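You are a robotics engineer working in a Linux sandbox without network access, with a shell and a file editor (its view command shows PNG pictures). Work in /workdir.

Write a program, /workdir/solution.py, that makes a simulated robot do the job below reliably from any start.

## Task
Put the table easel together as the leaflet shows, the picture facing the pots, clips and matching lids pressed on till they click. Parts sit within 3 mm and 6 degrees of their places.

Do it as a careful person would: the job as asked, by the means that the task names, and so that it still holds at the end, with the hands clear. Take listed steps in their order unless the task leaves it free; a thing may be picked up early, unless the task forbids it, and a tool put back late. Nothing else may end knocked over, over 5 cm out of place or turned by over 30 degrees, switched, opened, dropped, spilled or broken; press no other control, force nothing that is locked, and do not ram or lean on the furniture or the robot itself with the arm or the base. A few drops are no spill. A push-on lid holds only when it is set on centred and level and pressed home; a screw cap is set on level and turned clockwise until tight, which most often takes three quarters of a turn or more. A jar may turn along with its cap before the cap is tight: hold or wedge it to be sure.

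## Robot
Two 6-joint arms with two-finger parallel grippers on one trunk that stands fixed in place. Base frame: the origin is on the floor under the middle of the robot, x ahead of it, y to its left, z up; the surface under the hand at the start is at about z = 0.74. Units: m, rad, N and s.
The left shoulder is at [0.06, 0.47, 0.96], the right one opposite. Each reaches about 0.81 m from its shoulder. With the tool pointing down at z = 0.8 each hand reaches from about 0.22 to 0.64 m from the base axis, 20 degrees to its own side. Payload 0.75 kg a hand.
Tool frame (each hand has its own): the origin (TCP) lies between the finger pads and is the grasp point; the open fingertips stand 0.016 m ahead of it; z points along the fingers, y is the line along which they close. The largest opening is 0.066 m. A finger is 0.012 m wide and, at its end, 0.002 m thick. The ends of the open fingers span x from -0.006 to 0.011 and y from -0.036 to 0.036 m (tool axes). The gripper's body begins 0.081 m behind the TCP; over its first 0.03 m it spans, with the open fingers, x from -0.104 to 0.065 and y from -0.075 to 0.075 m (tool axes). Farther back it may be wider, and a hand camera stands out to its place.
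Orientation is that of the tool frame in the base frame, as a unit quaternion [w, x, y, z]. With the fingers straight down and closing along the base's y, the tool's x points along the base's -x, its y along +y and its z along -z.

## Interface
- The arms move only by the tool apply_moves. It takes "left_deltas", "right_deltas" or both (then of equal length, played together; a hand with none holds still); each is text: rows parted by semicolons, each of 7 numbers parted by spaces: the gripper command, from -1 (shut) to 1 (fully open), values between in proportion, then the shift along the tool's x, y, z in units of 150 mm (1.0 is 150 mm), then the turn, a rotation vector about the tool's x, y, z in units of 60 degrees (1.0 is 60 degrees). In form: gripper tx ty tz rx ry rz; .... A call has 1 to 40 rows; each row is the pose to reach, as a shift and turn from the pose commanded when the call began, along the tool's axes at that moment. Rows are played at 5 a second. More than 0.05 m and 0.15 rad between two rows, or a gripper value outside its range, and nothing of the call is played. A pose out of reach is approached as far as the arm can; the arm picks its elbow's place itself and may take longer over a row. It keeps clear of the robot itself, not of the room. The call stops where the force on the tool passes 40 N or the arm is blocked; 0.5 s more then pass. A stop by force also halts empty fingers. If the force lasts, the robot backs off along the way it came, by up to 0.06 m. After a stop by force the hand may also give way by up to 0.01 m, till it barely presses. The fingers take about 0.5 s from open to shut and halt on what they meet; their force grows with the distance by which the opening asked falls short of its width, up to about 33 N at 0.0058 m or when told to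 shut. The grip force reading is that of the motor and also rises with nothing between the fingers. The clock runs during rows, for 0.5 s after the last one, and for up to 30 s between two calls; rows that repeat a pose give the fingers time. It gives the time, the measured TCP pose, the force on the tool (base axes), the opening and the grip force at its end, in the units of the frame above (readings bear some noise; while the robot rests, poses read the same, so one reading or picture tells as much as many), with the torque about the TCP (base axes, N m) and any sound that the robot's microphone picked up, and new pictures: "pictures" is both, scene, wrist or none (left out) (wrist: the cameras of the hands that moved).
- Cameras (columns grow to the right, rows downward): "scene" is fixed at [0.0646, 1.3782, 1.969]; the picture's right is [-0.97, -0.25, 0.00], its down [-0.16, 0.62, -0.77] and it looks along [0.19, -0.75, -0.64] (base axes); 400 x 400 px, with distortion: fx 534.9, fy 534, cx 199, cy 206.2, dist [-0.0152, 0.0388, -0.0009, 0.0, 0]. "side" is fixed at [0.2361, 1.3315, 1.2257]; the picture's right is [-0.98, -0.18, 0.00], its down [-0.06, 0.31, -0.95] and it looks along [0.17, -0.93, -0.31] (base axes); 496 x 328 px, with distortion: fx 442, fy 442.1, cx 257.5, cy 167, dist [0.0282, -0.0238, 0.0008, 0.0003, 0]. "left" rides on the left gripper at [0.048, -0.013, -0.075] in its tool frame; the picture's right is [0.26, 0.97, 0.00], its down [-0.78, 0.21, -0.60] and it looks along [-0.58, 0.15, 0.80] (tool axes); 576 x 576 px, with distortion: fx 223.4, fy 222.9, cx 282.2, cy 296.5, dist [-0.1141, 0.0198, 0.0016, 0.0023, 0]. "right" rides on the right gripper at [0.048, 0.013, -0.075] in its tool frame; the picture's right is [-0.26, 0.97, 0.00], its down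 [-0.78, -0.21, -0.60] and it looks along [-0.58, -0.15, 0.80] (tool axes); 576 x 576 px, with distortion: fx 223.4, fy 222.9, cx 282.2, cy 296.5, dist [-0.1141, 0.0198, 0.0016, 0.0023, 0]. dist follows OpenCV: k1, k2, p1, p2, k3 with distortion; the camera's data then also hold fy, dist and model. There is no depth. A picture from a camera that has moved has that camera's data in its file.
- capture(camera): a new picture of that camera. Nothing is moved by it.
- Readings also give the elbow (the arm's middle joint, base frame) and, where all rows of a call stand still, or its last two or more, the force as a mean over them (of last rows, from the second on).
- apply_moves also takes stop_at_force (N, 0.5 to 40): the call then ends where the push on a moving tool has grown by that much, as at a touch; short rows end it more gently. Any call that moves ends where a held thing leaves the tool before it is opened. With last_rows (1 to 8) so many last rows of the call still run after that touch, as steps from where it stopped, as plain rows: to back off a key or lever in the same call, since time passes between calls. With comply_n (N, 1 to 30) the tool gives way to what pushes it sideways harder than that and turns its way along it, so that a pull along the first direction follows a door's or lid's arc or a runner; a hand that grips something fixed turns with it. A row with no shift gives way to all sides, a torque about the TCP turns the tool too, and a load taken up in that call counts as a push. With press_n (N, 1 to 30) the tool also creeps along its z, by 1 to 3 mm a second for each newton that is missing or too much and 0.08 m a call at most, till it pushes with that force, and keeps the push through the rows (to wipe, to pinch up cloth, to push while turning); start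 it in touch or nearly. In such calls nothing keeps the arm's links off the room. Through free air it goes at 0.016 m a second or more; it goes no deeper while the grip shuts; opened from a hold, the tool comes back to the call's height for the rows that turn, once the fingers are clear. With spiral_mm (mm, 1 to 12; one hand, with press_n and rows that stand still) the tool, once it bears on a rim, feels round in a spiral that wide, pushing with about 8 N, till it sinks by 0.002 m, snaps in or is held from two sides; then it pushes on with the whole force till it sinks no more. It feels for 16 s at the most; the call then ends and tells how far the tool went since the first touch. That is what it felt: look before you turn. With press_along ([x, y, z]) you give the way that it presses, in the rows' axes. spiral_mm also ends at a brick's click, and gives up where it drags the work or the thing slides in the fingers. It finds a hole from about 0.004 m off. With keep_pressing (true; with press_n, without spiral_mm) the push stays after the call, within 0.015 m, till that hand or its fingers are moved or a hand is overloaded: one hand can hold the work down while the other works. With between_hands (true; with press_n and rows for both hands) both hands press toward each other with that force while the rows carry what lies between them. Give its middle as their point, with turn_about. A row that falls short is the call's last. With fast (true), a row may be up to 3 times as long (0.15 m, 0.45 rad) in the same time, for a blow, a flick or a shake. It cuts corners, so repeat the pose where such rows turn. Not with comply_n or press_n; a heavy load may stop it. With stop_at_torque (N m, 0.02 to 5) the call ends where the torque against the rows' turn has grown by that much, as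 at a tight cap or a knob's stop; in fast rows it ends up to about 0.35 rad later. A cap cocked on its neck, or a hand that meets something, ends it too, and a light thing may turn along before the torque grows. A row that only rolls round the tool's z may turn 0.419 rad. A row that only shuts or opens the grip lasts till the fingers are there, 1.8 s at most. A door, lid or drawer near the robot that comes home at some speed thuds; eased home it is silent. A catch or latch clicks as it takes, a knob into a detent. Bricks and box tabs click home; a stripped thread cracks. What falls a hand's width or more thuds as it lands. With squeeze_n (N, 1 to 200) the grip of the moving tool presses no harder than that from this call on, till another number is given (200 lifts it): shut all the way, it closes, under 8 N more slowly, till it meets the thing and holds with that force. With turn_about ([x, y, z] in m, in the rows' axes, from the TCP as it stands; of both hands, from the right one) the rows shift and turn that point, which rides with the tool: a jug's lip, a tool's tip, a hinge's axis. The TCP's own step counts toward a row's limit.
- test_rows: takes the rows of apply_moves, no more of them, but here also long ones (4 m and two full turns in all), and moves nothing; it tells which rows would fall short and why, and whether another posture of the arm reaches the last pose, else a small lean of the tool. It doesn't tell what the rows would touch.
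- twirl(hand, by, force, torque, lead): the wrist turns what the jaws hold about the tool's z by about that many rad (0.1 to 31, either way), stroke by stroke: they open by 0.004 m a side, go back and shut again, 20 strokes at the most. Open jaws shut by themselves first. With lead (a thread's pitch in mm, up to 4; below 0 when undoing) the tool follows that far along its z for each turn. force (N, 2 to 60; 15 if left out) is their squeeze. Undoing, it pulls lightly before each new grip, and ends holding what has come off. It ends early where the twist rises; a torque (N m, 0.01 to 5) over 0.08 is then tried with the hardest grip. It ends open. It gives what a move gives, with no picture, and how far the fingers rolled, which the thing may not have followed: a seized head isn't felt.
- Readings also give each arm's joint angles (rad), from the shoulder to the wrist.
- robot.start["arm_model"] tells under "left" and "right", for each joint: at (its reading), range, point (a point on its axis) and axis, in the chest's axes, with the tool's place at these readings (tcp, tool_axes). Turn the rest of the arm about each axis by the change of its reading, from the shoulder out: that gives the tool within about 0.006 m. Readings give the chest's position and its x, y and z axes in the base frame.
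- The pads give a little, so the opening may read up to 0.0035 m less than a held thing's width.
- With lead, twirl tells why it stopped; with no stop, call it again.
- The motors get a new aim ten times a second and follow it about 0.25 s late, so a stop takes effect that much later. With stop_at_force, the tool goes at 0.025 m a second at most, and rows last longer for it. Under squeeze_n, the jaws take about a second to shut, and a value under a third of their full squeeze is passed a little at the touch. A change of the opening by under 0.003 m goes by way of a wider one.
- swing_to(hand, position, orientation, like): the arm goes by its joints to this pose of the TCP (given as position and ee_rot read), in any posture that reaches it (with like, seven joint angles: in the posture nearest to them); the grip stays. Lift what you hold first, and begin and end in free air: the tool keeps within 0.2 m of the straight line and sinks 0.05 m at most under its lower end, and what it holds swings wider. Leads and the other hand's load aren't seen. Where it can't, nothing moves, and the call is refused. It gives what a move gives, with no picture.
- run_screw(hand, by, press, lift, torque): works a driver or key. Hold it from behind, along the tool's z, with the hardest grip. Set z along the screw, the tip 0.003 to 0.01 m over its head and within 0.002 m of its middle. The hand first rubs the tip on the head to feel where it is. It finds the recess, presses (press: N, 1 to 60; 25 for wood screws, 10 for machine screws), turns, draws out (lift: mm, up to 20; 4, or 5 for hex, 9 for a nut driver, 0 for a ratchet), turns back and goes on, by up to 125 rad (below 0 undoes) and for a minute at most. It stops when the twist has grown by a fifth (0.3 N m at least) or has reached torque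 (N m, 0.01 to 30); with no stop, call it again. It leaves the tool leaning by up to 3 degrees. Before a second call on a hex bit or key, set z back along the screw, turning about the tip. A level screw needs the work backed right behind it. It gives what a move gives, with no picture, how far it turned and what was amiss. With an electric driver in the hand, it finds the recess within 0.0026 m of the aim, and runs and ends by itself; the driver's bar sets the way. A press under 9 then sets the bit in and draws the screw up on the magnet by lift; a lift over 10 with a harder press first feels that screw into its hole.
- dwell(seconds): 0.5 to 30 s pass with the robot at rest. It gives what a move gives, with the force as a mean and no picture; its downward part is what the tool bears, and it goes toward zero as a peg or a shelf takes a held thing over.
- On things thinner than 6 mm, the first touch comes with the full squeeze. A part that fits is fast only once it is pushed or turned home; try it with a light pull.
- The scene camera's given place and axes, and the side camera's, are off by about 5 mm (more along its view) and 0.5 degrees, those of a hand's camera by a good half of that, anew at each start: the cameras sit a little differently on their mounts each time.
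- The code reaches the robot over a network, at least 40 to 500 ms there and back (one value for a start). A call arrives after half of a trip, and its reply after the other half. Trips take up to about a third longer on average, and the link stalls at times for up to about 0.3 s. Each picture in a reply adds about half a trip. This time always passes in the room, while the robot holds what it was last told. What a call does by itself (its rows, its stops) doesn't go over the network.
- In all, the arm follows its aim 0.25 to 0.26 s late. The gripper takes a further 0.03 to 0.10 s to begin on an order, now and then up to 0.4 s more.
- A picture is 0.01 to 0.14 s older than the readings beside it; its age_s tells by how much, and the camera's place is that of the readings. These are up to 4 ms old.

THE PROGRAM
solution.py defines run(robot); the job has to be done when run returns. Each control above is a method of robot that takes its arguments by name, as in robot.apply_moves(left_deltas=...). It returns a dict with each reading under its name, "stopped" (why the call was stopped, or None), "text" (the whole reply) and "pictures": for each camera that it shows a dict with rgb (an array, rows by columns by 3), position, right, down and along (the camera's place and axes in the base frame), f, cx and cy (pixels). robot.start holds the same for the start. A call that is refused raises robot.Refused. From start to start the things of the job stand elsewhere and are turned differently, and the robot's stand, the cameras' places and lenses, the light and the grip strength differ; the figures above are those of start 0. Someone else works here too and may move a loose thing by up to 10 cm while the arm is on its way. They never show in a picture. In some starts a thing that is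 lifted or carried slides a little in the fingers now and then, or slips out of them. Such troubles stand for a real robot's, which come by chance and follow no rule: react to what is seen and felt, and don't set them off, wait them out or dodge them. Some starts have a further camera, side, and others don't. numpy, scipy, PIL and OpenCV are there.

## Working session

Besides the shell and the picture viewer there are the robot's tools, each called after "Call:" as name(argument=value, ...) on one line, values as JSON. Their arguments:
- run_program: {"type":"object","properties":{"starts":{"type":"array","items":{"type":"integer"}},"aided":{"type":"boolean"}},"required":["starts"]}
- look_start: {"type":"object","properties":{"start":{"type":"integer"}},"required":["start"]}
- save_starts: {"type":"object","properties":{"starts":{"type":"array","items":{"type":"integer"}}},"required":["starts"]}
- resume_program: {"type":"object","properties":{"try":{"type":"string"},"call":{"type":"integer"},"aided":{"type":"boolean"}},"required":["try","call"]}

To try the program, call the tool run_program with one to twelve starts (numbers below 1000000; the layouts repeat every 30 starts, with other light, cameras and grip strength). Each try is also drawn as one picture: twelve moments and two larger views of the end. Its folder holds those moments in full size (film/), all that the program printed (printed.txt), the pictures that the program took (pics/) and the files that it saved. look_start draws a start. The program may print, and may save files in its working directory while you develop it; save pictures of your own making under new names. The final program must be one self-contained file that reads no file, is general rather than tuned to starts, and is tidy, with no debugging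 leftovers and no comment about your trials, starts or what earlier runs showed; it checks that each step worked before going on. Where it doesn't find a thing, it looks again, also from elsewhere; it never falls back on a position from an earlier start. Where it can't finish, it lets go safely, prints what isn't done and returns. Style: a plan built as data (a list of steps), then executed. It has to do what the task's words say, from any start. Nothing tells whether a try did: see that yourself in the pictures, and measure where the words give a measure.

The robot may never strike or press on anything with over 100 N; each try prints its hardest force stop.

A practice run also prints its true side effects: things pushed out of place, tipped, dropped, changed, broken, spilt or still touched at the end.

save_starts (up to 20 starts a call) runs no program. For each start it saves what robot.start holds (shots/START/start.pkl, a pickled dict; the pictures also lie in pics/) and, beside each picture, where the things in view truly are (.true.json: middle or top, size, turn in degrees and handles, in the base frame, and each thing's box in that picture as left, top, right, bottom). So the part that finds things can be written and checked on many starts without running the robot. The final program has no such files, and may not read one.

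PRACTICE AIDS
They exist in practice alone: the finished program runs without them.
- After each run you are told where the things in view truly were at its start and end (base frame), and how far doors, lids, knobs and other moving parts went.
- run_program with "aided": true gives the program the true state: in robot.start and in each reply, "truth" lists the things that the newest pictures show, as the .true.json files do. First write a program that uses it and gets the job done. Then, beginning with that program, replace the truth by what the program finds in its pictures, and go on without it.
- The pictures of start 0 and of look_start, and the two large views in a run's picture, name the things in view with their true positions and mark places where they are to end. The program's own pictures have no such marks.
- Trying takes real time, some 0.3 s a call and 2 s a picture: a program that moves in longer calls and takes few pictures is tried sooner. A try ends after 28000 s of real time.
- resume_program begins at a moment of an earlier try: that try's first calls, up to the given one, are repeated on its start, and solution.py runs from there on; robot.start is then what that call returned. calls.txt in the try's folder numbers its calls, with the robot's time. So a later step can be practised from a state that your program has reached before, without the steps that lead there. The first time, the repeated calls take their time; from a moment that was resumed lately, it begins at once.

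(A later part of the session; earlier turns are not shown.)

```bash
cd /workdir && cat src/g_arm.py src/h_room.py
```

```text
# ---------------------------------------------------------------- an arm

STIFFNESS = np.array([200, 265, 227, 140, 100, 30])  # of the joints (N m per rad)
CALIBRATION_SPREAD = np.r_[np.array([1, 0.7, 0.7, 2.5, 2.5, 2.5]) * DEG, 1e-6, 0.02, 0.02, 0.03, 0.03, 1e-6,
                           spread([6, 6, 3], 0.2), spread(0.5, 0.3)]


class Arm(Chain):
    """An arm with its calibration. Poses are true ones, as far as the calibration knows."""

    def __init__(self, robot, name):
        super().__init__(1 if name == 'left' else -1)
        self.robot, self.name = robot, name
        self.calibration = np.zeros(len(CALIBRATION_SPREAD))
        self.trim = np.eye(4)  # what the last pictures added to the calibration, good for poses nearby
        self.drift = np.zeros(6)  # by how much the last moves missed their goal
        self.opening, self.load, self.grip, self.blue, self.sure, self.clicks = OPEN, None, None, TABLE_BLUE, False, 0
        self.note(robot.start)
        self.command = self.tool(self.q)
        self.given_mount = self.mount = inv(self.tool(self.q)) @ self.given_camera(robot.start['pictures'][name])

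    @staticmethod
    def given_camera(picture):
        return frame(picture['position'], picture['right'], picture['down'], picture['along'])

    def note(self, reply):
        self.q = self.joints(pose(reply[self.name + '_position'], Rotation.from_quat(np.roll(reply[self.name + '_ee_rot'], -1)).as_rotvec()))
        self.width = reply[self.name + '_width']
        self.force = np.array(reply[self.name + '_ft_force'])  # DEV
        self.clicks += any(sound in line for line in reply['text'].splitlines() if line.startswith('heard') for sound in ('snap', 'click'))
        return reply

    def bent(self, q, calibration):
        return q + calibration[:6] + calibration[6:12] * self.levers(q)

    def stand(self, calibration):
        return self.trim @ pose(self.shoulder) @ pose(calibration[12:15], calibration[15:18]) @ pose(-self.shoulder)

    def true(self, q, calibration=None):
        calibration = self.calibration if calibration is None else calibration
        return self.stand(calibration) @ self.tool(self.bent(q, calibration))

    def camera(self, q, calibration=None):
        calibration = self.calibration if calibration is None else calibration
        return self.true(q, calibration) @ pose(calibration[18:21], calibration[21:]) @ self.mount

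    @property
    def T(self):
        return self.true(self.q)

    def solve(self, T):
        """The readings at which the tool is truly at T."""
        bent = self.joints(inv(self.stand(self.calibration)) @ T)
        q = bent - self.calibration[:6]
        return q + bent - self.bent(q, self.calibration)

    def ease(self, T):
        """How far within reach and the joints' limits poses are (m; negative beyond), and their joint angles."""
        q = self.solve(T)
        limits = np.minimum(q - LOWEST, HIGHEST - q).min(-1)
        stretch = np.maximum(self.stretch(self.tool(q)), self.stretch(inv(self.stand(self.calibration)) @ T))
        return np.minimum(REACH - stretch, limits * 0.1), q

    def balls(self, q, width=None):
        """Centres and radii of balls that fill the gripper and the forearm."""
        hand = hand_balls(self.width if width is None else width)
        _, forearm, _, tool = self.links(self.bent(q, self.calibration))
        stand = self.stand(self.calibration)
        centres = [apply(stand @ tool, hand[..., :3]), apply(stand @ forearm, np.outer([0, 0.07, 0.13, 0.19, 0.25], Z))]
        return np.concatenate(centres, -2), np.r_[hand.reshape(-1, *hand.shape[-2:])[0, :, 3], np.full(5, 0.042)]

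    def swing(self, q):
        """Goes to joint angles in free air; unlike rows, this does not depend on the pose last commanded."""
        q = q - self.rest_offset(q, 0)
        T = self.tool(q)
        self.note(self.robot.swing_to(hand=self.name, position=T[:3, 3].tolist(), like=np.insert(q, 2, 0).tolist(),
                                      orientation=np.roll(Rotation.from_matrix(T[:3, :3]).as_quat(), 1).tolist()))
        self.command, self.sure = T, True

    def settle(self):
        """In free air, makes sure again of the pose last commanded."""
        if not self.sure:
            self.swing(self.q)

    def play(self, commands, **options):
        """Plays commanded tool poses as rows. Returns why it was stopped, if it was."""
        for first in range(0, len(commands), 40):
            chunk = commands[first:first + 40]
            steps = twist_to(np.eye(4), inv(self.command) @ chunk) / np.repeat([0.15, np.pi / 3], 3)
            rows = ';'.join(' '.join('%.6f' % value for value in [2 * self.opening / OPEN - 1, *step]) for step in steps)
            reply = self.note(self.robot.apply_moves(**{self.name + '_deltas': rows}, **options))
            self.command = self.tool(self.q) if reply['stopped'] else chunk[-1]
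            if reply['stopped']:
                self.sure = False
                return reply['stopped']

    def follow(self, path, tendency=0, lead=0):
        """Goes through joint angles, commanding ahead of each by what the joints will trail."""
        steps = np.diff(np.vstack([self.q, path]), axis=0) * min(len(path), 4) + tendency
        aims = path + lead - self.rest_offset(path, np.clip(steps / 0.003, -1, 1))
        commands, last = [], self.joints(self.command)
        for aim in aims:
            distance, angle = apart(self.tool(last), self.tool(aim))
            commands.extend(np.linspace(last, aim, int(max(distance / 0.047, angle / 0.145)) + 2)[1:])
            last = aim
        return self.play(self.tool(np.array(commands)))

    def between(self, start, end, step=0.04):
        """Joint angles evenly from start (left out) to end, with the tool moving about a step each time."""
        poses = self.tool(np.linspace(start, end, 9))
        distance, angle = apart(poses[:-1], poses[1:])
        return np.linspace(start, end, int(max(8 * distance.max(), 2.5 * angle.max(), 0.2 * abs(end - start).max()) / step) + 2)[1:]

    def line(self, T, step=0.02):
        """Moves the tool straight to a pose."""
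        twist = twist_to(self.T, T)
        count = int(max(norm(twist[:3]), norm(twist[3:]) * 0.2) / step) + 1
        return self.follow(self.solve(nudge(self.T, np.outer(np.arange(1, count + 1) / count, twist))))

    def close_in(self, T, step=0.008):
        """Like `line`, for moves that go on in one direction: each makes up for what the earlier ones missed by."""
        stopped = self.line(nudge(T, -self.drift), step)
        self.drift = np.clip(self.drift + 0.4 * twist_to(T, self.T), -spread(5, 1), spread(5, 1))
        return stopped

    def press(self, poses, way, forces):
        """Goes through poses at which something may be in the way, pushing along a direction with a force (N) at each.

        The command leads by what that force bends each joint, so that the tool does not push sideways as well."""
        poses = nudge(np.array(poses), -self.drift)
        path = self.solve(poses)
        pinch = lambda q: apply(self.true(q), PINCH[None])[..., 0, :]
        levers = (pinch(path[-1] + 1e-6 * np.eye(6)) - pinch(path[-1])) @ way * 1e6
        return self.follow(path, self.solve(shifted(poses, way * 0.003)) - path, np.outer(forces, levers / STIFFNESS))

    def fingers(self, opening, **options):
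        self.opening = min(opening, OPEN)
        return self.play(self.tool(self.q - self.rest_offset(self.q, 0))[None], **options)

    def look(self, other):
        picture = self.robot.capture(camera=self.name)['pictures'][self.name]
        self.q = self.joints(self.given_camera(picture) @ inv(self.given_mount))
        view = View(picture)
        view.arm, view.q, view.hands = self, self.q, [(arm, arm.q, arm.width) for arm in (self, other)]
        return self.place(view)

    def place(self, view):
        """Gives a picture of this arm's its pose as now calibrated, and masks out this hand and the other arm."""
        view.T, view.blue, view.free[:] = self.camera(view.q), self.blue, 1
        view.free[int(0.84 * view.size[1]):] = 0
        for (arm, q, width), sign in itertools.product(view.hands, (-1, 1)):
            for part in finger(sign, width):
                view.hide(apply(arm.true(q), part))
        other, q, width = view.hands[1]
        centres, radii = other.balls(q, width)
        view.hide_balls(centres[radii > 0], radii[radii > 0])
        return view

    def find_blue(self, views):
        """Learns how this camera shows the table: as the bluer half of what lies in the middle."""
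        rgb = np.vstack([view.colours(GRID[40:120:2, 50:270:2])[0] for view in views]).astype(float)
        blueness = (rgb[:, 2] - rgb[:, 0]) / (rgb.sum(1) + 30)
        self.blue = np.median(rgb[blueness >= np.median(blueness)], 0)

    def find_camera(self, views):
        """Corrects the camera's place on the hand from where its pictures show the open fingertips."""
        shifts = []
        for view in views:
            bare = copy.copy(view)
            bare.T, bare.free = self.mount, np.ones_like(view.free)
            tips = match([bare], [(FINGERTIPS, np.eye(4))], spread(3.5, 0.01))
            shifts.append(Sighting(bare, FINGERTIPS, tips, spread(3.5, 0.01)).T[:3, 3])
        self.mount = shifted(self.mount, -np.median(shifts, 0))


# ---------------------------------------------------------------- moving among the things

MARGIN = 0.022  # kept from all things while travelling
BACK = 0.06  # how far from a thing the hand begins to reach for it


def aimed(place, heading, lean, roll):
    """A tool pose that leans from straight down toward a heading (degrees)."""
    return pose(place) @ spin(Z, heading * DEG) @ spin(Y, np.pi - lean * DEG) @ spin(Z, roll * DEG)


class Route:
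    """The search for a free way of one arm: a tree of joint angles grows from either end until the two meet."""
    WEIGHTS = np.array([0.5, 0.5, 0.4, 0.25, 0.3, 0.25])

    def __init__(self, room, arm, goal):
        self.room, self.arm, self.ends, self.solids = room, arm, np.array([arm.q, goal]), room.solids(arm.load)
        self.tools, self.space, self.caution = arm.true(self.ends), room.space(arm, self.ends, self.solids), 1

    def free(self, q):
        """Whether joint angles leave the margin, which narrows toward ends that lie in tight places, and keep a pot upright."""
        arm = self.arm
        away = norm(arm.true(q)[:, None, :3, 3] - self.tools[:, :3, 3], axis=2)
        needed = (self.space - np.maximum(0.15 * self.space, MM) + 0.2 * self.caution ** 2 * away).min(1)
        free = self.room.space(arm, q, self.solids) >= np.minimum(MARGIN * (1 + self.caution) / 2, needed)
        if arm.load and arm.load.kind in POTS.values():
            tilts = np.arccos((arm.true(np.vstack([self.ends, q])) @ arm.load.relative)[:, 2, 2].clip(-1, 1))
            free &= tilts[2:] < tilts[:2].max() + 20 * DEG
        return free

    def advance(self, starts, targets):
        """How far the arm gets from each start toward its target."""
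        legs = [np.vstack([start, self.arm.between(start, target, 0.012)]) for start, target in zip(starts, targets)]
        free = np.split(self.free(np.vstack(legs)), np.cumsum([len(leg) for leg in legs])[:-1])
        return np.array([leg[np.argmin([*each[1:], False])] for leg, each in zip(legs, free)])

    def grow(self, tree, targets):
        """Adds branches toward some targets to a tree (a list of ways from its root) and returns them."""
        stems = [tree[k] for k in cdist(targets * self.WEIGHTS, [way[-1] * self.WEIGHTS for way in tree]).argmin(1)]
        branches = [[*stem, tip] for stem, tip in zip(stems, self.advance([stem[-1] for stem in stems], targets))]
        tree += [way for way in branches if (way[-1] != way[-2]).any()]
        return branches

    def targets(self, tree, count=60):
        """Joint angles drawn by chance, above the tree's tips and above the straight way."""
        tips = np.array([tree[k][-1] for k in RANDOM.integers(len(tree), size=count)])
        share, size = RANDOM.uniform(-1, 1, (count, 1)).clip(0), RANDOM.uniform(0.2, 1, (count, 1))
        tools = self.arm.true(tips + share * (self.ends.sum(0) - tree[0][0] - tips))
        scatter = RANDOM.normal(size=(count, 6)) * spread(35, 12) + np.pad(Z * 0.1 - tools[:, :3, 2] * 0.04, ((0, 0), (0, 3)))
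        ease, q = self.arm.ease(nudge(tools, scatter * size * (1 + share)))
        return np.vstack([self.ends.sum(0) - tree[0][0], q[ease > 0][:12]])

    def shorten(self, way):
        kept = [0]
        while kept[-1] < len(way) - 1:
            later = way[kept[-1] + 1:]
            reached = (self.advance([way[kept[-1]]] * len(later), later) == later).all(1)
            kept.append(kept[-1] + 1 + np.flatnonzero(reached).max(initial=0))
        return way[kept]

    def find(self):
        """Joint angles to pass through, or None."""
        if (self.advance(self.ends[:1], self.ends[1:]) == self.ends[1]).all():
            return self.ends
        trees, found = [[[end]] for end in self.ends], []
        for turn, self.caution in enumerate(np.linspace(1.3, 0, 40).clip(0, 1)):
            own, other = trees[turn % 2], trees[1 - turn % 2]
            branches = self.grow(own, self.targets(own))
            for way, back in zip(branches, self.grow(other, np.array([way[-1] for way in branches]))):
                if (way[-1] == back[-1]).all():
                    found.append(np.array(way + back[-2::-1])[::1 - 2 * (turn % 2)])
            if found:
                length = lambda way: norm(np.diff(way, axis=0) * self.WEIGHTS, axis=1).sum()
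                return min(map(self.shorten, sorted(found, key=length)[:2]), key=length)


class Room:
    """The two arms and the things on the table, and ways for an arm to get about without touching any."""

    def __init__(self, robot):
        self.robot, self.arms, self.things = robot, [Arm(robot, 'right'), Arm(robot, 'left')], []
        self.unknown = []

    def other(self, arm):
        return self.arms[arm is self.arms[0]]

    def all(self, *kinds):
        return [thing for thing in self.things if thing.kind in kinds]

    def solids(self, *without):
        return [TABLE_TOP, *TRUNK, *self.unknown, *[solid for thing in self.things if thing not in without for solid in thing.boxes()]]

    def space(self, arm, q, solids, width=None):
        """For joint angles, how far the arm and its load stay from the solids and from the other arm."""
        centres, radii = arm.balls(q, width)
        others, other_radii = self.other(arm).balls(self.other(arm).q)
        if arm.load:
            centres = np.concatenate([centres, apply(arm.true(q) @ arm.load.relative, arm.load.kind.skin)], 1)
            radii = np.r_[radii, np.zeros(len(arm.load.kind.skin))]
        least = clearance(centres, radii, solids)
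        near = norm(centres - others.mean(0), axis=2).min(1) < 0.45
        gaps = cdist(centres[near, ::2].reshape(-1, 3), others[::2]) - other_radii[::2]
        least[near] = np.minimum(least[near], (gaps.min(1).reshape(-1, len(radii[::2])) - radii[::2]).min(1, initial=1) - 0.02)
        return least

    def route(self, arm, goal):
        return Route(self, arm, goal).find()

    def travel(self, arm, goal, nodes=None, short=0):
        """Goes to joint angles by a free way, or until the tool is so far short of them."""
        arm.trim, arm.drift = np.eye(4), np.zeros(6)
        arm.settle()
        nodes = self.route(arm, goal) if nodes is None else nodes
        if nodes is None:
            raise Trouble(f'the {arm.name} arm finds no free way')
        path = np.vstack([np.vstack([arm.between(start, end), end]) for start, end in zip(nodes, nodes[1:])])[:-1]
        path = path[:max(1, (apart(arm.tool(path), arm.tool(goal))[0] >= short).sum())]
        stopped = arm.follow(path)
        if stopped or abs(arm.q - path[-1]).max() > 0.1:
            raise Trouble(f'the {arm.name} arm was held up: {stopped}')

    def back_off(self, arm):
        """Draws the hand straight back and up, as far as that brings it nearer to nothing."""
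        ways = np.array([-arm.T[:3, 2] * back * (not arm.load) + Z * up for back in (0.09, 0.06, 0.03, 0) for up in (0.08, 0.04, 0.02, 0)])
        solids = self.solids(arm.load)
        least = min(self.space(arm, arm.q[None], solids)[0], MARGIN) - MM
        for way in ways[np.argsort(-norm(ways, axis=1))][:-1]:
            ease, q = arm.ease(shifted(arm.T, np.outer(np.linspace(0.15, 1, 8), way)))
            if ease.min() > -0.005 and self.space(arm, q, solids).min() > least:
                return arm.follow(q)

    def viewpoints(self, arm, points, ranges, without=(), liking=lambda directions: 0):
        """Joint angles from which the arm's camera shows these points well, best first."""
        middle = points.mean(0)
        azimuth, elevation, distance = [a.ravel() for a in np.meshgrid(np.arange(0, 360, 15) * DEG, np.arange(15, 90, 14) * DEG, ranges)]
        sights = spin(Z, azimuth) @ spin(Y, np.pi / 2 + elevation)
        eyes = middle - sights[:, :3, 2] * distance[:, None]
        cameras = shifted(sights, eyes)[:, None] @ spin(Z, np.arange(0, 360, 20) * DEG) @ spin(X, -28 * DEG)
        ease, q = arm.ease(cameras @ inv(arm.mount))
        usable = np.nonzero(ease > 0.005)
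        space = np.full(ease.shape, -1.0)
        space[usable] = self.space(arm, q[usable], self.solids(arm.load), OPEN)
        merits = np.where(space > MARGIN, np.minimum(space, 0.035) * 5 + np.minimum(ease, 0.03) * 3 - 0.06 * abs(q - arm.q).max(-1), -9)
        centres, radii = self.other(arm).balls(self.other(arm).q)
        found = []
        for k in np.flatnonzero(merits.max(1) > -9):
            rays = points - eyes[k]
            along = np.clip((centres - eyes[k]) @ rays.T / dot(rays, rays), 0, 1)
            hidden = (norm(centres[:, None] - eyes[k] - along[..., None] * rays, axis=2) < radii[:, None] + 3 * MM).any(0)
            for shape, T in blockers_of(thing for thing in self.things if thing not in without):
                local = apply(inv(T), np.vstack([eyes[k], points]))
                hidden |= shape.hides(local[0], local[1:])
            merit = merits[k].max() + 1.5 * (1 - hidden.mean()) - 0.5 * np.log(distance[k]) + liking(-sights[k, :3, 2])
            found.append((merit, k, q[k, merits[k].argmax()]))
        return [q for *_, q in sorted(found, reverse=True)]

    def visit(self, arm, choices):
        """Goes to the first of some joint angles that can be got to; False if none can."""
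        for q in choices[:4]:
            nodes = self.route(arm, q)
            if nodes is not None:
                self.travel(arm, q, nodes)
                return True
        return False

    def holds(self, arm, kind, T, rise, solids, grips=slice(None), askew=False):
        """How much room and reach (m; none if negative) each grip leaves for a thing at T, under each of its variants.

        The hand comes or goes open along its fingers, and shut along `rise`."""
        count = len(kind.variants if askew else kind.symmetries)
        tools = (T @ kind.variants[:count])[:, None] @ kind.grips[grips]
        ease, q = arm.ease(np.array([tools, tools @ pose(-Z * BACK / 2), tools @ pose(-Z * BACK), shifted(tools, rise)]))
        merits = np.minimum(ease.min(0) / 2, 0.012)
        merits[len(kind.symmetries):, kind.widths[grips] > 0.01] = -1
        own = [] if kind is BASE else Thing(kind, T).boxes()
        for k in range(4):
            usable = np.nonzero(merits > 0)
            if len(usable[0]):
                centres, radii = arm.balls(q[k][usable], kind.widths[grips][usable[1]] + kind.gapes[usable[0]])
                space = np.minimum(clearance(centres, radii, solids, 0.015), 3 * clearance(centres, radii, own[:9 * (k < 3)], 0.005))
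                merits[usable] = np.minimum(merits[usable], space - MM)
        return merits
```

```bash
cd /workdir && cat src/i_scene.py src/j_plan.py
```

```text
# ---------------------------------------------------------------- knowing where things are

SWEEP = [((0.55, -0.42, 1.04), 10, 20, 0), ((0.52, -0.22, 1.0), 100, 25, -30), ((0.5, -0.16, 1.06), 10, 25, 0),
         ((0.42, -0.05, 1.0), 45, 25, 75), ((0.33, -0.08, 1.06), 10, 5, 0), ((0.3, -0.06, 0.99), 10, 38, -70),
         ((0.36, -0.24, 0.99), 60, 40, 10), ((0.33, -0.45, 1.06), 0, 5, 0)]
UNSEEN = [box(200, 1100, -800, 800, 0, 915), box(690, 1100, -500, 500, 0, 1005)]
INVENTORY = [[BASE, LEAFLET, SIDE, SIDE], [BLOCK, PICTURE], [RAIL, RAIL, REST, *POTS.values(), *LIDS.values(), CLIP, CLIP]]
FIXTURES = (LEAFLET, BLOCK, REST)


class Scene(Room):
    """The room as the hand cameras show it."""

    def look(self, arm):
        return arm.look(self.other(arm))

    def blockers(self, *without):
        return blockers_of(thing for thing in self.things if thing not in without)

    def on_table(self, points):
        i, j = np.moveaxis(np.clip(np.rint((points - GRID[0, 0])[..., :2] / CELL).astype(int), 0, np.subtract(self.table.shape, 1)), -1, 0)
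        return self.table[i, j]

    def overview(self, arm, number):
        place, heading, lean, roll = SWEEP[number]
        return arm.solve(aimed(np.multiply(place, [1, -arm.side, 1]), -arm.side * heading, lean, -arm.side * roll))

    def park(self, arm):
        if not arm.load and abs(arm.q - self.overview(arm, -1)).max() > 0.1:
            self.travel(arm, self.overview(arm, -1))

    def sweep(self):
        """Pictures of the whole table from both hands, which end parked."""
        views = []
        self.park(self.arms[1])
        for arm in self.arms:
            arm.opening = arm.opening if arm.load else OPEN
            for q in [self.overview(arm, number) for number in range(len(SWEEP)) if not arm.load]:
                if self.space(arm, q[None], self.solids(), OPEN)[0] > MARGIN and self.visit(arm, [q]):
                    views.append(self.look(arm))
        return views

    def glance(self, places):
        """Pictures of some places from whichever hand gets a good view, each from a side chosen by chance."""
        views = []
        for place in places:
            arm, side = self.arms[int(place[1] + RANDOM.normal() * 0.08 > 0)], unit(RANDOM.normal(size=3) * [1, 1, 0] + Z * 1.5)
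            self.park(self.other(arm))
            points = place + np.insert(circle(0, 0, 0.04, 8), 2, 0.02, axis=1)
            if not arm.load and self.visit(arm, self.viewpoints(arm, points, [0.22, 0.3], liking=lambda sight: sight @ side)):
                views.append(self.look(arm))
        return views

    def survey(self):
        """Calibrates the arms and finds everything."""
        self.unknown = UNSEEN
        for arm in self.arms:
            arm.swing(self.overview(arm, -1))
        views = self.sweep()
        for arm in self.arms:
            own = [view for view in views if view.arm is arm]
            arm.find_camera(own)
            arm.find_blue(own)
        for _ in range(3):
            if self.calibrate([view.arm.place(view) for view in views]):
                break
            views += self.glance([(x, y, TABLE) for x in (0.4, 0.55) for y in (-0.12, 0, 0.12)])
        else:
            raise Trouble('the base was not found')
        self.table = Evidence(views).table()
        self.read_rings(views)
        self.take_stock(views)
        self.unknown = []

    def calibrate(self, views):
        """Finds the base, and fits both arms to how their pictures show it. False if too few do."""
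        def sightings(T, sd):
            found = [Sighting(view, BASE, match([view], [(BASE, T)], sd) @ T, sd) for view in views]
            return [sighting.weigh(spread(0.7, 0.12)) for sighting in found if sighting.quality > 0.78 and sighting.count > 60]

        def misfits(x):
            calibration = dict(zip(self.arms, x.reshape(-1)[6:].reshape(2, -1)))
            return [seen.misfit(seen.view.arm.camera(seen.view.q, calibration[seen.view.arm]), nudge(T, x[0])) for seen in good]

        for _, guess in Evidence(views, area=Evidence(views).table()).guesses(BASE)[:3]:
            good, T = max([(sightings(T, spread([25, 25, 12], 3.5)), T) for T in ways_round(BASE, guess)], key=lambda found: len(found[0]))
            if min(sum(seen.view.arm is arm for seen in good) for arm in self.arms) >= 3:
                for again in (True, False):
                    x = adjust(np.r_[spread([50, 50, 0.01], [0.01, 0.01, 10]), CALIBRATION_SPREAD, CALIBRATION_SPREAD].reshape(-1, 6), misfits)
                    T = nudge(T, x[0])
                    for arm, calibration in zip(self.arms, x[1:].reshape(2, -1)):
                        arm.calibration = calibration
                    views = [view.arm.place(view) for view in views]
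                    good = sightings(T, spread(3, 0.6)) if again else good
                self.base = Thing(BASE, T)
                self.things = [self.base]
                return True
        return False

    def read_rings(self, views):
        """Which colour the ring round each well has."""
        ring = lambda x: np.insert(circle(x, -67.5, 25), 2, 20, axis=1) * MM
        agreement = lambda order: sum(painted(views, colour, self.base.T, ring(x), Z) for colour, x in zip(order, WELLS))
        self.wells = dict(zip(max(itertools.permutations(PAINTS), key=agreement), WELLS))

    def confirm(self, thing, views, sd):
        """Whether the pictures show a thing about where it is thought to be; if so, its pose is brought up to date."""
        blockers = self.blockers(thing)
        views = clearest(views, thing.kind, thing.T, blockers)
        T, quality, _ = locate(views, thing.kind, thing.T, sd, blockers) if views else (thing.T, 0, 0)
        if quality > 0.55:
            thing.T = T
        return quality > 0.55

    def take_stock(self, views):
        """Checks all loose things against the pictures and searches for those that are missing, if need be from elsewhere."""
        doubtful = [thing for thing in self.things if thing.carrier is None and not self.confirm(thing, views, spread(3, 1.5))]
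        self.things = [thing for thing in self.things if thing not in doubtful]
        for attempt in range(4):
            missing = []
            for kinds in INVENTORY:
                evidence = Evidence(views, self.things, self.table)
                for number, kind in enumerate(kinds):
                    if len(self.all(kind)) <= kinds[:number].count(kind):
                        found = evidence.find(kind)
                        if found and kind is BASE:
                            self.base.T, found = found.T, self.base
                        (self.things if found else missing).append(found or kind)
            if not set(missing) - set(FIXTURES if attempt else ()):
                return self.ground(views)
            self.unknown = UNSEEN if set(missing) & {LEAFLET, SIDE, PICTURE} else []
            views = views[-16:] + self.glance(self.hiding_places(views, doubtful))
            self.unknown = []
        print('not found:', ', '.join(kind.name for kind in missing))

    def ground(self, views):
        """Fits once more, as standing on the table, the boards that nothing else bears."""
        for thing in self.all(SIDE, RAIL, PICTURE):
            T, middle = thing.T, np.r_[apply(thing.T, thing.kind.shape.middle)[0, :2], TABLE + 0.005]
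            if thing.carrier is None and min(distances(middle, bearer.boxes()[0]) for bearer in self.all(BASE, BLOCK, REST)) > 0.02:
                thing.T = shifted(T, Z * (TABLE - apply(T, thing.kind.skin)[:, 2].min()))
                if not self.confirm(thing, views, spread([7, 7, 0.5], 1)):
                    thing.T = T

    def hiding_places(self, views, doubtful, count=5):
        """Where things were lost, and where the pictures show the least of the bare table."""
        gaps = cv2.blur((1 - Evidence(views, self.things, self.table).of('blue', 0)) * self.table, (9, 9))
        for thing in self.things:
            gaps[distances(GRID + Z * 0.005, thing.boxes()[0]) < 0.012] = 0
        gaps *= np.min([norm(GRID - arm.shoulder, axis=2) for arm in self.arms], 0) < 0.76
        places = [apply(thing.T, thing.kind.shape.middle)[0] * [1, 1, 0] + Z * TABLE for thing in doubtful[:2]]
        while len(places) < count:
            places.append(GRID.reshape(-1, 3)[(gaps * RANDOM.uniform(0.5, 1, gaps.shape)).argmax()])
            gaps[norm(GRID - places[-1], axis=2) < 0.08] = 0
        return sorted(places, key=lambda place: place[1])


# ---------------------------------------------------------------- the leaflet's steps

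@dataclass(eq=False)
class Step:
    """One part to be fitted. Poses are in the base's frame, points in the part's."""
    name: str
    kind: Kind
    place: np.ndarray  # where the part ends
    depth: float  # how far it goes in, along its own z
    joints: list  # the points at which it meets what bears it (mm)
    force: float  # the most that it takes to press it home (N)
    on: tuple = ()  # the steps whose parts bear it; the base if none
    entry: np.ndarray = None  # where it is set down, if it then settles into its place by itself
    hook: float = 0  # if it has no chamfer to guide it: where along its x the edge lies that is slid in first
    clicks: bool = False
    part: Thing = None  # once it is in
    done: bool = False

    def __post_init__(self):
        self.entry = self.place if self.entry is None else self.entry
        self.joints = np.array(self.joints) * MM
        self.failed_holds = []

    def error(self):
        """The twist from the part's place to where it is."""
        twists = twist_to(self.place, self.part.relative @ self.kind.symmetries)
        return twists[norm(twists[:, 3:], axis=1).argmin()] * [1, 1, 1, 1, 1, not self.kind.round]

    def within(self, distance, angle):
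        """Whether the part's middle is within so many mm and degrees of its place."""
        error = self.error()
        middle = np.cross(error[3:], self.place[:3, :3] @ self.kind.shape.middle) + error[:3]
        return norm(middle) < distance * MM and norm(error[3:]) < angle * DEG

    def give(self):
        """The motion by which the place follows the one part that bears it."""
        return nudge(self.on[0].place, self.on[0].error()) @ inv(self.on[0].place) if len(self.on) == 1 else np.eye(4)


def at(x, y, z, lean=0):
    return pose(np.array([x, y, z]) * MM, -X * lean * DEG)


def leaflet_steps(wells):
    """The plan, for wells whose rings have these colours."""
    sides = [Step(f'{hand} side', SIDE, at(x, 28.9, 7), 0.013, [(0, -13, 0), (0, 40, 0)], 6, hook=0.0045)
             for hand, x in (('left', -90), ('right', 90))]
    ends = [(-90, 0, 0), (90, 0, 0)]
    rails = [Step('top rail', RAIL, at(0, 59.35, 137.8), 0.022, ends, 5, on=sides),
             Step('lower rail', RAIL, at(0, -13.65, 21.7), 0.021, ends, 0, on=sides, entry=at(0, -12, 23, -7))]
    picture = Step('picture', PICTURE, at(0, -2.2, 44.6, 16), 0.012, ends, 0, on=sides, entry=at(0, -1.8, 44.2, 7))
    clips = [Step(f'{hand} clip', CLIP, picture.place @ at(x, 0, 127), 0.021, [(-15, 0, 0), (15, 0, 0)], 20, on=[picture], clicks=True)
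             for hand, x in (('left', -60.15), ('right', 60.15))]
    pots = [Step(f'{colour} pot', POTS[colour], at(x, -67.5, 6), 0.014, [(0, 0, 0)], 0) for colour, x in wells.items()]
    lids = [Step(f'{colour} lid', LIDS[colour], pot.place @ at(0, 0, 36.3), 0.008, [(0, 0, 0)], 20, on=[pot], hook=-0.0185, clicks=True)
            for colour, pot in zip(wells, pots)]
    return [*sides, *rails, picture, *clips, *pots, *lids]


def way_out(thing):
    """How a thing is lifted clear of whatever it stands in."""
    return Z * (0.04 if thing.kind in (SIDE, PICTURE, RAIL) else 0.03)


def way_in(step, T):
    """From a part's place to where it hovers."""
    return T[:3, 2] * (step.depth + HOVER)


HOVER = 0.016


# ---------------------------------------------------------------- where the base should stand

class Sites:
    """Poses of the base on a lattice, with the ways between them and how well each suits the steps to come."""

    def __init__(self, scene, steps):
        self.scene, self.steps, base = scene, steps, scene.base.T
        near = lambda here, low, high: here + 0.02 * np.arange(min(0, int((low - here) / 0.02)), max(0, int((high - here) / 0.02)) + 1)
        x, y, turn = np.meshgrid(near(base[0, 3], 0.3, 0.66), near(base[1, 3], -0.22, 0.22), np.arange(36) * 10 * DEG, indexing='ij')
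        self.shape = x.shape
        self.poses = pose(np.c_[x.ravel(), y.ravel(), np.full(x.size, TABLE)], np.outer(turn + yaw_of(base), Z))
        self.here = np.argmin(np.add(*apart(self.poses, base)))
        self.loose = [thing for thing in scene.things if thing.carrier is None and thing.kind not in (BASE, SIDE, PICTURE, *FIXTURES)
                      and thing not in scene.stubborn]
        gaps = np.array([self.gap(thing) for thing in self.loose]).reshape(-1, x.size)
        self.crowded = gaps < np.minimum(0.012, gaps[:, [self.here]] - MM)
        fixed = [self.gap(thing) for thing in scene.things if thing.carrier is None and thing not in [scene.base, *self.loose]]
        corners = apply(self.poses, np.insert(rectangle(-110, 110, -85, 85), 2, 0, axis=1) * MM)
        self.room = np.where(scene.on_table(corners).all(1), np.min(fixed, 0, initial=0.05), -1)
        self.costs, self.previous = self.ways()

    def gap(self, thing):
        points = apply(thing.T, thing.kind.skin if thing.kind is not LEAFLET else thing.kind.skin[thing.kind.skin[:, 2] < 0.1])
        points = np.unique(np.round(points * [1, 1, 0] / 0.004), axis=0) * 0.004 + Z * (TABLE + 0.01)
        return np.concatenate([distances(apply(inv(poses), points), (BASE.boxes[0][0], BASE.boxes[0][1] + Z, 0)).min(1)
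                               for poses in np.array_split(self.poses, 12)])

    def spare_reach(self, arm, tools):
        """For each pose of the base, by how much the arm reaches the handiest of some tool poses in the base's frame."""
        wrists = np.unique(np.round(apply(tools, -Z[None] * HAND).reshape(-1, 3) / 0.012), axis=0) * 0.012
        return REACH - cdist(apply(inv(self.poses), arm.shoulder[None])[:, 0], wrists).min(1, initial=9)

    def ways(self):
        """What it costs to slide the base to each pose, in moves, and from where it comes."""
        held = np.max([self.spare_reach(arm, BASE.grips) for arm in self.scene.arms], 0) > 0.02
        usable = (self.room > min(0.012, self.room[self.here] - MM)) & held
        usable[self.here] = True
        number, crowded, edges = np.arange(len(self.poses)).reshape(self.shape), self.crowded, []
        for move in set(itertools.product((-1, 0, 1), repeat=3)) - {(0, 0, 0)}:
            inner = tuple(slice(max(0, -step), size - max(0, step)) for step, size in zip(move[:2], self.shape))
            start, end = number[inner].ravel(), np.roll(number, np.negative(move), (0, 1, 2))[inner].ravel()
            start, end = start[usable[start] & usable[end]], end[usable[start] & usable[end]]
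            cost = norm(np.multiply(move, (0.04, 0.04, 0.05))) * (1 + 2 * np.exp(-self.room[end] / 0.015))
            edges.append((cost + 0.5 * (crowded[:, end] & ~crowded[:, start]).sum(0) + 0.5 * (start == self.here), start, end))
        cost, start, end = (np.concatenate(column) for column in zip(*edges))
        return dijkstra(csr_matrix((cost, (start, end)), (number.size,) * 2), indices=self.here, return_predecessors=True)

    def built(self, base, count):
        """The solids of the easel, standing at a pose, when so many of the steps to come are done."""
        done = [(thing.kind, thing.relative) for thing in self.scene.things if thing.carrier is self.scene.base]
        parts = [(BASE, np.eye(4)), *done, *[(step.kind, step.place) for step in self.steps[:count]]]
        return [solid for kind, T in parts for solid in Thing(kind, base @ T).boxes()]

    def best(self):
        """The way, as poses, to where the base suits the steps best for the least trouble, and the things that lie in it."""
        scene, costs = self.scene, self.costs.copy()
        fixtures = [TABLE_TOP, *TRUNK, *[solid for thing in scene.all(*FIXTURES) for solid in thing.boxes()]]
        takes = {(arm, kind): np.any([scene.holds(arm, kind, thing.T, way_out(thing), fixtures, kind.fitting).max(0) > 0
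                                      for thing in scene.all(kind) if thing.carrier is None], 0)
                 for arm in scene.arms for kind in {step.kind for step in self.steps}}
        for count, step in enumerate(self.steps):
            kind = step.kind
            tools = (step.entry @ kind.symmetries[::1 + kind.round])[:, None] @ kind.grips[kind.fitting]
            hands = hand_balls(np.broadcast_to(kind.widths[kind.fitting] + 2 * PLAY, tools.shape[:2]).ravel())
            solids = self.built(np.eye(4), count) + [box(-900, 900, -900, 900, -99, 0)]
            roomy = clearance(apply(tools.reshape(-1, 4, 4), hands[..., :3]), hands[0, :, 3], solids).reshape(tools.shape[:2]) > 0.004
            tools = shifted(tools, way_in(step, step.entry))
            strain = lambda arm, grips: 3 * np.exp(np.minimum(-self.spare_reach(arm, tools[roomy & grips]) / 0.012, 5))
            detour = 4 if kind in (SIDE, PICTURE) else 0.8
            costs += np.min([[strain(arm, takes[arm, kind]), strain(arm, True) + detour] for arm in scene.arms], (0, 1))
        tried = []
        for _ in range(8):
            site = costs.argmin()
            if costs[site] == np.inf:
                break
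            penalty = self.awkwardness(self.poses[site], takes)
            tried.append((costs[site] + penalty, site))
            costs[np.add(*np.multiply(apart(self.poses, self.poses[site]), [[1], [0.12]])) < 0.03] = np.inf
            if min(tried)[0] < costs.min() + 0.2:
                break
        way = [min(tried)[1]]
        self.total = min(tried)[0], len(tried)  # DEV
        while way[0] != self.here:
            way.insert(0, self.previous[way[0]])
        return self.poses[way], [thing for thing, crowded in zip(self.loose, self.crowded) if crowded[way].any()]

    def awkwardness(self, base, takes):
        """What a close look at the arms' postures and at what stands around adds to a pose's cost."""
        scene, total = self.scene, 0
        for count, step in enumerate(self.steps):
            if not step.kind.round:
                later = [*FIXTURES, *{SIDE, PICTURE} & {later.kind for later in self.steps[count + 1:]}]
                solids = [TABLE_TOP, *TRUNK, *self.built(base, count)]
                solids += [solid for thing in scene.all(*later) if thing.carrier is None for solid in thing.boxes()]
                T = base @ step.entry
                merits = {arm: scene.holds(arm, step.kind, T, way_in(step, T), solids, step.kind.fitting).max(0) for arm in scene.arms}
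                direct = max(merits[arm][takes[arm, step.kind]].max(initial=-1) for arm in scene.arms)
                anyhow = max(merits[arm].max() for arm in scene.arms)
                total += 20 if anyhow <= 0 else (4 if step.kind in (SIDE, PICTURE) else 0.5) if direct <= 0 else np.exp(-direct / 0.002)
        return total
```

```bash
cd /workdir && cat src/k_hand.py src/k_insert.py
```

```text
# ---------------------------------------------------------------- taking and leaving things

IN_HAND = spread([2.5, 0.5, 2.5], [1, 3, 1])  # how unsure a held thing's pose is, about the pinch and in the tool's axes


class Lost(Trouble):
    """A thing is not where it was thought to be."""

    def __init__(self, thing, how):
        super().__init__(f'the {thing.kind.name} {how}')
        self.thing = thing


class Hands(Scene):
    """Taking things, seeing how they lie in the hand, and setting them down."""

    def approach(self, arm, T, short=0):
        """Brings the tool to a pose, or to so far short of it; the other arm makes way if it has to."""
        arm.trim = np.eye(4)
        goal, other = arm.solve(T), self.other(arm)
        crowded = not other.load and self.space(arm, arm.between(arm.q, goal), []).min() < 0.035
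        nodes = None if crowded else self.route(arm, goal)
        if nodes is None and not other.load:
            self.park(other)
        self.travel(arm, goal, nodes, short)

    def grasp(self, arm, thing, number, variant=0):
        """Takes hold of a thing by one of its kind's grips, looking at it on the way."""
        kind = thing.kind
        grip, width = kind.variants[variant] @ kind.grips[number], kind.widths[number]
        arm.opening = min(width + kind.gapes[variant], OPEN)
        self.approach(arm, thing.T @ grip @ pose(-Z * BACK))
        standoff = arm.T
        try:
            for back, sd in ((BACK / 2, spread(5, 2.5)), (0, spread(2, 1))):
                planned = thing.T @ grip
                if not self.confirm(thing, [self.look(arm)], sd):
                    raise Lost(thing, 'is not in its place')
                if apart(planned, thing.T @ grip)[0] > 0.012:
                    raise Trouble(f'the {kind.name} has shifted')
                arm.close_in(thing.T @ grip @ pose(-Z * back), 0.012)
            arm.fingers(0)
            if abs(arm.width - width + 0.0015) > 0.003:
                arm.fingers(max(arm.width, width) + 2 * PLAY)
                raise Lost(thing, 'is not between the fingers')
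        except Trouble:
            arm.line(standoff, 0.015)
            raise
        at_pinch = pose(-PINCH) @ inv(arm.T) @ thing.T @ grip @ pose(PINCH)
        thing.carrier, arm.load, arm.grip = arm, thing, number
        between_pads = nudge(np.eye(4), twist_to(np.eye(4), at_pinch) * [1, 0, 1, 0, 1, 0])
        thing.relative = pose(PINCH) @ between_pads @ pose(-PINCH) @ inv(kind.grips[number])

    def check_grip(self, arm):
        thing = arm.load
        if thing and arm.width < thing.kind.widths[arm.grip] - 0.004:
            thing.ride(None)
            arm.load = None
            raise Lost(thing, 'has slipped out')

    def inspect(self, arm):
        """Sees how the held thing lies between the fingers."""
        self.check_grip(arm)
        thing, view, fits = arm.load, self.look(arm), []
        for slack in (1, 3, 6):
            T = match([view], [(thing.kind, thing.T)], IN_HAND * slack ** np.array([1, 0, 1, 0.4, 1, 0.4]), (), arm.T @ pose(PINCH)) @ thing.T
            fits.append(Sighting(view, thing.kind, T, spread(0.5, 0.5)))
            if fits[-1].quality > 0.75:
                break
        best = max(fits, key=lambda sighting: sighting.quality)
        if best.quality > 0.55:
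            thing.T = best.T

    def lift(self, arm, by):
        arm.line(shifted(arm.T, by), 0.012)
        self.check_grip(arm)

    def carry(self, arm, T):
        """Brings the held thing to a pose, allowing for how it has shifted in the hand on the way."""
        self.approach(arm, T @ inv(arm.load.relative), 0.05)
        self.inspect(arm)
        self.approach(arm, T @ inv(arm.load.relative))
        self.check_grip(arm)

    def set_down(self, arm, T):
        """Sets the held thing on the table."""
        thing = arm.load
        self.carry(arm, shifted(T, way_out(thing)))
        arm.close_in(shifted(T, Z * 0.012) @ inv(thing.relative))
        arm.press(shifted(T, np.outer([0.007, 0.003, 0, -0.003], Z)) @ inv(thing.relative), -Z, [0, 0.5, 1, 2])
        self.release(arm)
        thing.T = T
        if not self.confirm(thing, [self.look(arm)], spread(5, 3)):
            raise Lost(thing, 'is not where it was set down')

    def hand_over(self, arm, T, number):
        """Holds the thing out at a pose, for the other hand to take by a grip."""
        thing = arm.load
        self.carry(arm, T)
        self.grasp(self.other(arm), thing, number)
        self.open_hand(arm)

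    def release(self, arm, carrier=None):
        arm.load.ride(carrier)
        self.open_hand(arm)

    def open_hand(self, arm):
        """Opens the fingers and draws the hand back along them."""
        thing, arm.load = arm.load, None
        arm.fingers(thing.kind.widths[arm.grip] + 2 * PLAY)
        arm.line(arm.T @ pose(-Z * BACK), 0.015)

    def compare(self, views, bearers=(), sd=spread(3, 1)):
        """Fits the base, some parts on it, what the hands hold and the arms' trims to pictures of one moment.

        Returns how well each thing fitted, from 0 to 1."""
        fixed, held = [self.base, *bearers], [view.arm.load for view in views if view.arm.load]
        sight = lambda view, thing, T, sd: (thing, Sighting(view, thing.kind, T, sd, self.blockers(thing)))
        seen = []
        for view in views:
            motion = match([view], [(thing.kind, thing.T) for thing in fixed], sd, self.blockers(*fixed))
            seen += [sight(view, thing, motion @ thing.T, spread(1.5, 1)) for thing in fixed]
        self.reconcile(views, seen, [self.base], sd)
        for thing in [*bearers, *held]:
            pivot, slack = (thing.carrier.T @ pose(PINCH), IN_HAND) if thing in held else (thing.T, SEATED)
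            thing.T = match(views, [(thing.kind, thing.T)], slack, self.blockers(thing), pivot) @ thing.T
        seen = [sight(view, thing, thing.T, spread(1, 0.7)) for view in views for thing in [*fixed, *held]]
        self.reconcile(views, seen, [*fixed, *held], sd / 3)
        return {thing: np.average([0] + [s.quality for t, s in seen if t is thing], weights=[3] + [s.count for t, s in seen if t is thing])
                for thing in [*fixed, *held]}

    def reconcile(self, views, seen, things, sd):
        """Moves the things and trims the arms so that they agree with the sightings."""
        arms = list({view.arm: None for view in views})
        seen = [(thing, sighting.weigh(spread(0.15, 0.05))) for thing, sighting in seen if sighting.quality > 0.45]
        pivots = [arm.T for arm in arms] + [t.carrier.T @ pose(PINCH) if t.carrier in self.arms else t.T for t in things]
        spreads = [spread(1.5, 0.4)] * len(arms)
        spreads += [sd * [1, 1, 0.01, 0.01, 0.01, 1] if t is self.base else IN_HAND if t.carrier in self.arms else SEATED for t in things]
        cameras, poses = {view: view.T for view in views}, {thing: thing.T for thing in self.things}

        def motions(x):
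            own = dict(zip([*arms, *things], np.array(pivots) @ pose(x[:, :3], x[:, 3:]) @ inv(np.array(pivots))))
            return lambda body: own.get(getattr(body, 'carrier', None), np.eye(4)) @ own.get(body, np.eye(4))

        def misfits(x):
            moved = motions(x)
            return [sighting.misfit(moved(sighting.view.arm) @ cameras[sighting.view], moved(thing) @ poses[thing]) for thing, sighting in seen]

        moved = motions(adjust(spreads, misfits))
        for arm in arms:
            arm.trim = moved(arm) @ arm.trim
        for thing in things:
            thing.T = moved(thing) @ poses[thing]
        for view in views:
            view.arm.place(view)


SEATED = spread(1, 1.5)


# ---------------------------------------------------------------- setting a part in

HOOKING = [(3, -5, 5, 0), (0, -5, 5, 1.5), (0, -3, 5, 2.5), (0, -1, 5, 2.5), (0, 1, 5, 2.5), (0, 3, 5, 2.5), (0, 5, 5, 2.5), (0, 6.5, 5, 2.5),
           (-2, 5.5, 4.5, 3), (-4, 3.5, 3, 3), (-6, 1.5, 1.5, 3), (-8, 0, 0, 3)]
LOWERING = [(1, 0, 0, 0), (-1, 0, 0, 0), (-3, 0, 0, 0), (-5, 0, 0, 0), (-7, 0, 0, 0.5), (-8, 0, 0, 1)]
# Rows of: height over the rim (mm), slide (mm), tilt (degrees) and push (N).


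class Insertion:
    """One hand sets the part that it holds into its place, while the other hand's camera watches."""

    def __init__(self, job, arm, step, entry):
        self.job, self.arm, self.observer, self.step, self.entry = job, arm, job.other(arm), step, entry
        self.part, self.bearers, self.turn, self.give = arm.load, [bearer.part for bearer in step.on], np.eye(4), step.give()
        self.rows = HOOKING if step.hook else LOWERING

    @property
    def target(self):
        return self.job.base.T @ self.give @ self.entry

    def tool(self, height, slide=0, tilt=0):
        """The tool's pose with the part at a height over its place, slid (mm) and tilted (degrees) about its hooking edge."""
        edge = self.turn @ pose(X * self.step.hook)
        motion = edge @ pose((slide * MM, 0, height)) @ spin(Y, np.sign(self.step.hook) * tilt * DEG) @ inv(edge)
        return self.target @ motion @ inv(self.part.relative)

    def miss(self):
        """From where the part's joints belong to where they are."""
        return apply(inv(self.target) @ self.part.T, self.step.joints) - self.step.joints

    def height(self):
        return self.miss()[:, 2].max()

    def say(self, label, quality={}):  # DEV
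        print('    %-6s' % label, (self.miss() / MM).round(1).tolist(), (twist_to(np.eye(4), inv(self.target) @ self.part.T)[3:] / DEG).round(1), self.arm.force, np.round(list(quality.values()), 2))  # DEV

    def look(self):
        job = self.job
        for sd in (spread(3, 1), spread(8, 2.5)):
            job.check_grip(self.arm)
            quality = job.compare([job.look(self.arm), job.look(self.observer)], self.bearers, sd)
            self.say('look', quality)  # DEV
            if max(quality[thing] for thing in [job.base, *self.bearers]) > 0.6 and quality[self.part] > 0.45:
                return
            job.inspect(self.arm)
        raise Lost(job.base, f'or the {self.step.name} cannot be made out')

    def watch(self):
        """Brings the other hand's camera to where it shows the joints from another side than this hand's does."""
        joints = apply(self.target, self.step.joints + Z * (self.step.depth + 0.004))
        own = unit(self.arm.camera(self.arm.q)[:3, 3] - joints.mean(0))
        points = (joints[:, None] + RANDOM.normal(size=(12, 3)).clip(-1, 1) * [0.015, 0.015, 0.004]).reshape(-1, 3)
        ranges = np.array([0.13, 0.17, 0.22, 0.28]) + norm(np.ptp(joints, axis=0)) / 4
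        self.observer.opening = OPEN
        self.job.visit(self.observer, self.job.viewpoints(self.observer, points, ranges, [self.part], lambda sight: -0.6 * abs(sight @ own)))

    def press(self, poses, forces):
        return self.arm.press(poses, -self.target[:3, 2], forces)

    def enter(self):
        """Lowers the part from where it hovers until it is some way in. False if it has landed on the rim."""
        arm, depth = self.arm, self.step.depth
        self.look()
        self.give = self.step.give()
        arm.line(self.tool(depth + 0.014, *self.rows[0][1:3]), 0.008)
        self.say('line')  # DEV
        arm.drift = np.zeros(6)
        for height in (0.0095, 0.005):
            arm.close_in(self.tool(depth + height, *self.rows[0][1:3]))
            self.say('close')  # DEV
        self.press([self.tool(depth + height * MM, slide, tilt) for height, slide, tilt, _ in self.rows], [row[3] for row in self.rows])
        self.say('in')  # DEV
        self.look()
        return self.height() < depth - 0.0025

    def seat(self):
        """Lowers the part the rest of the way and presses, ever harder, until it is home. False if it does not get there."""
        arm, step = self.arm, self.step
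        heights = np.linspace(self.height(), 0, int(max(self.height(), 0) / 0.003) + 2)
        self.press([self.tool(height) for height in heights], np.linspace(0, 2, len(heights)))
        self.say('down')  # DEV
        for force in range(5, step.force + 1, 5):
            if arm.clicks if step.clicks else self.height() < 0.001:
                break
            self.press([self.tool(0)] * 3, [force - 2, force, force])
            self.say('push%d' % force)  # DEV
        return arm.clicks or not step.clicks

    def leave(self):
        """Eases off, leaves the part centred, and sees where it has come to lie."""
        job, arm, step = self.job, self.arm, self.step
        self.give[0, 3] *= step.kind.round
        for _ in range(3):
            self.press([self.tool(self.miss()[:, 2].mean())], [0])
            self.say('ease')  # DEV
            if step.kind not in (PICTURE, CLIP) or abs(self.miss()[0, 0]) < MM:
                break
        job.release(arm, job.base)
        step.part, self.part.relative = self.part, step.place @ inv(step.entry) @ self.part.relative
        job.verify([*step.on, step])

    def run(self):
        job, arm, step = self.job, self.arm, self.step
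        job.carry(arm, self.tool(step.depth + HOVER) @ self.part.relative)
        self.watch()
        job.ck('hover')  # DEV
        arm.clicks = 0
        for _ in range(4):
            if self.enter() and self.seat():
                return self.leave()
            job.lift(arm, self.target[:3, 2] * (step.depth + HOVER - self.height()))
            self.turn = self.turn @ spin(Z, np.pi)
        step.failed_holds.append((arm, arm.grip))
        raise Trouble(f'the {step.name} does not go in')

    def mend(self):
        """Sets right a part that is in, but not quite in its place."""
        self.watch()
        self.look()
        self.arm.line(self.tool(max(self.height(), 0) + 0.003), 0.003)
        self.seat()
        self.leave()
```

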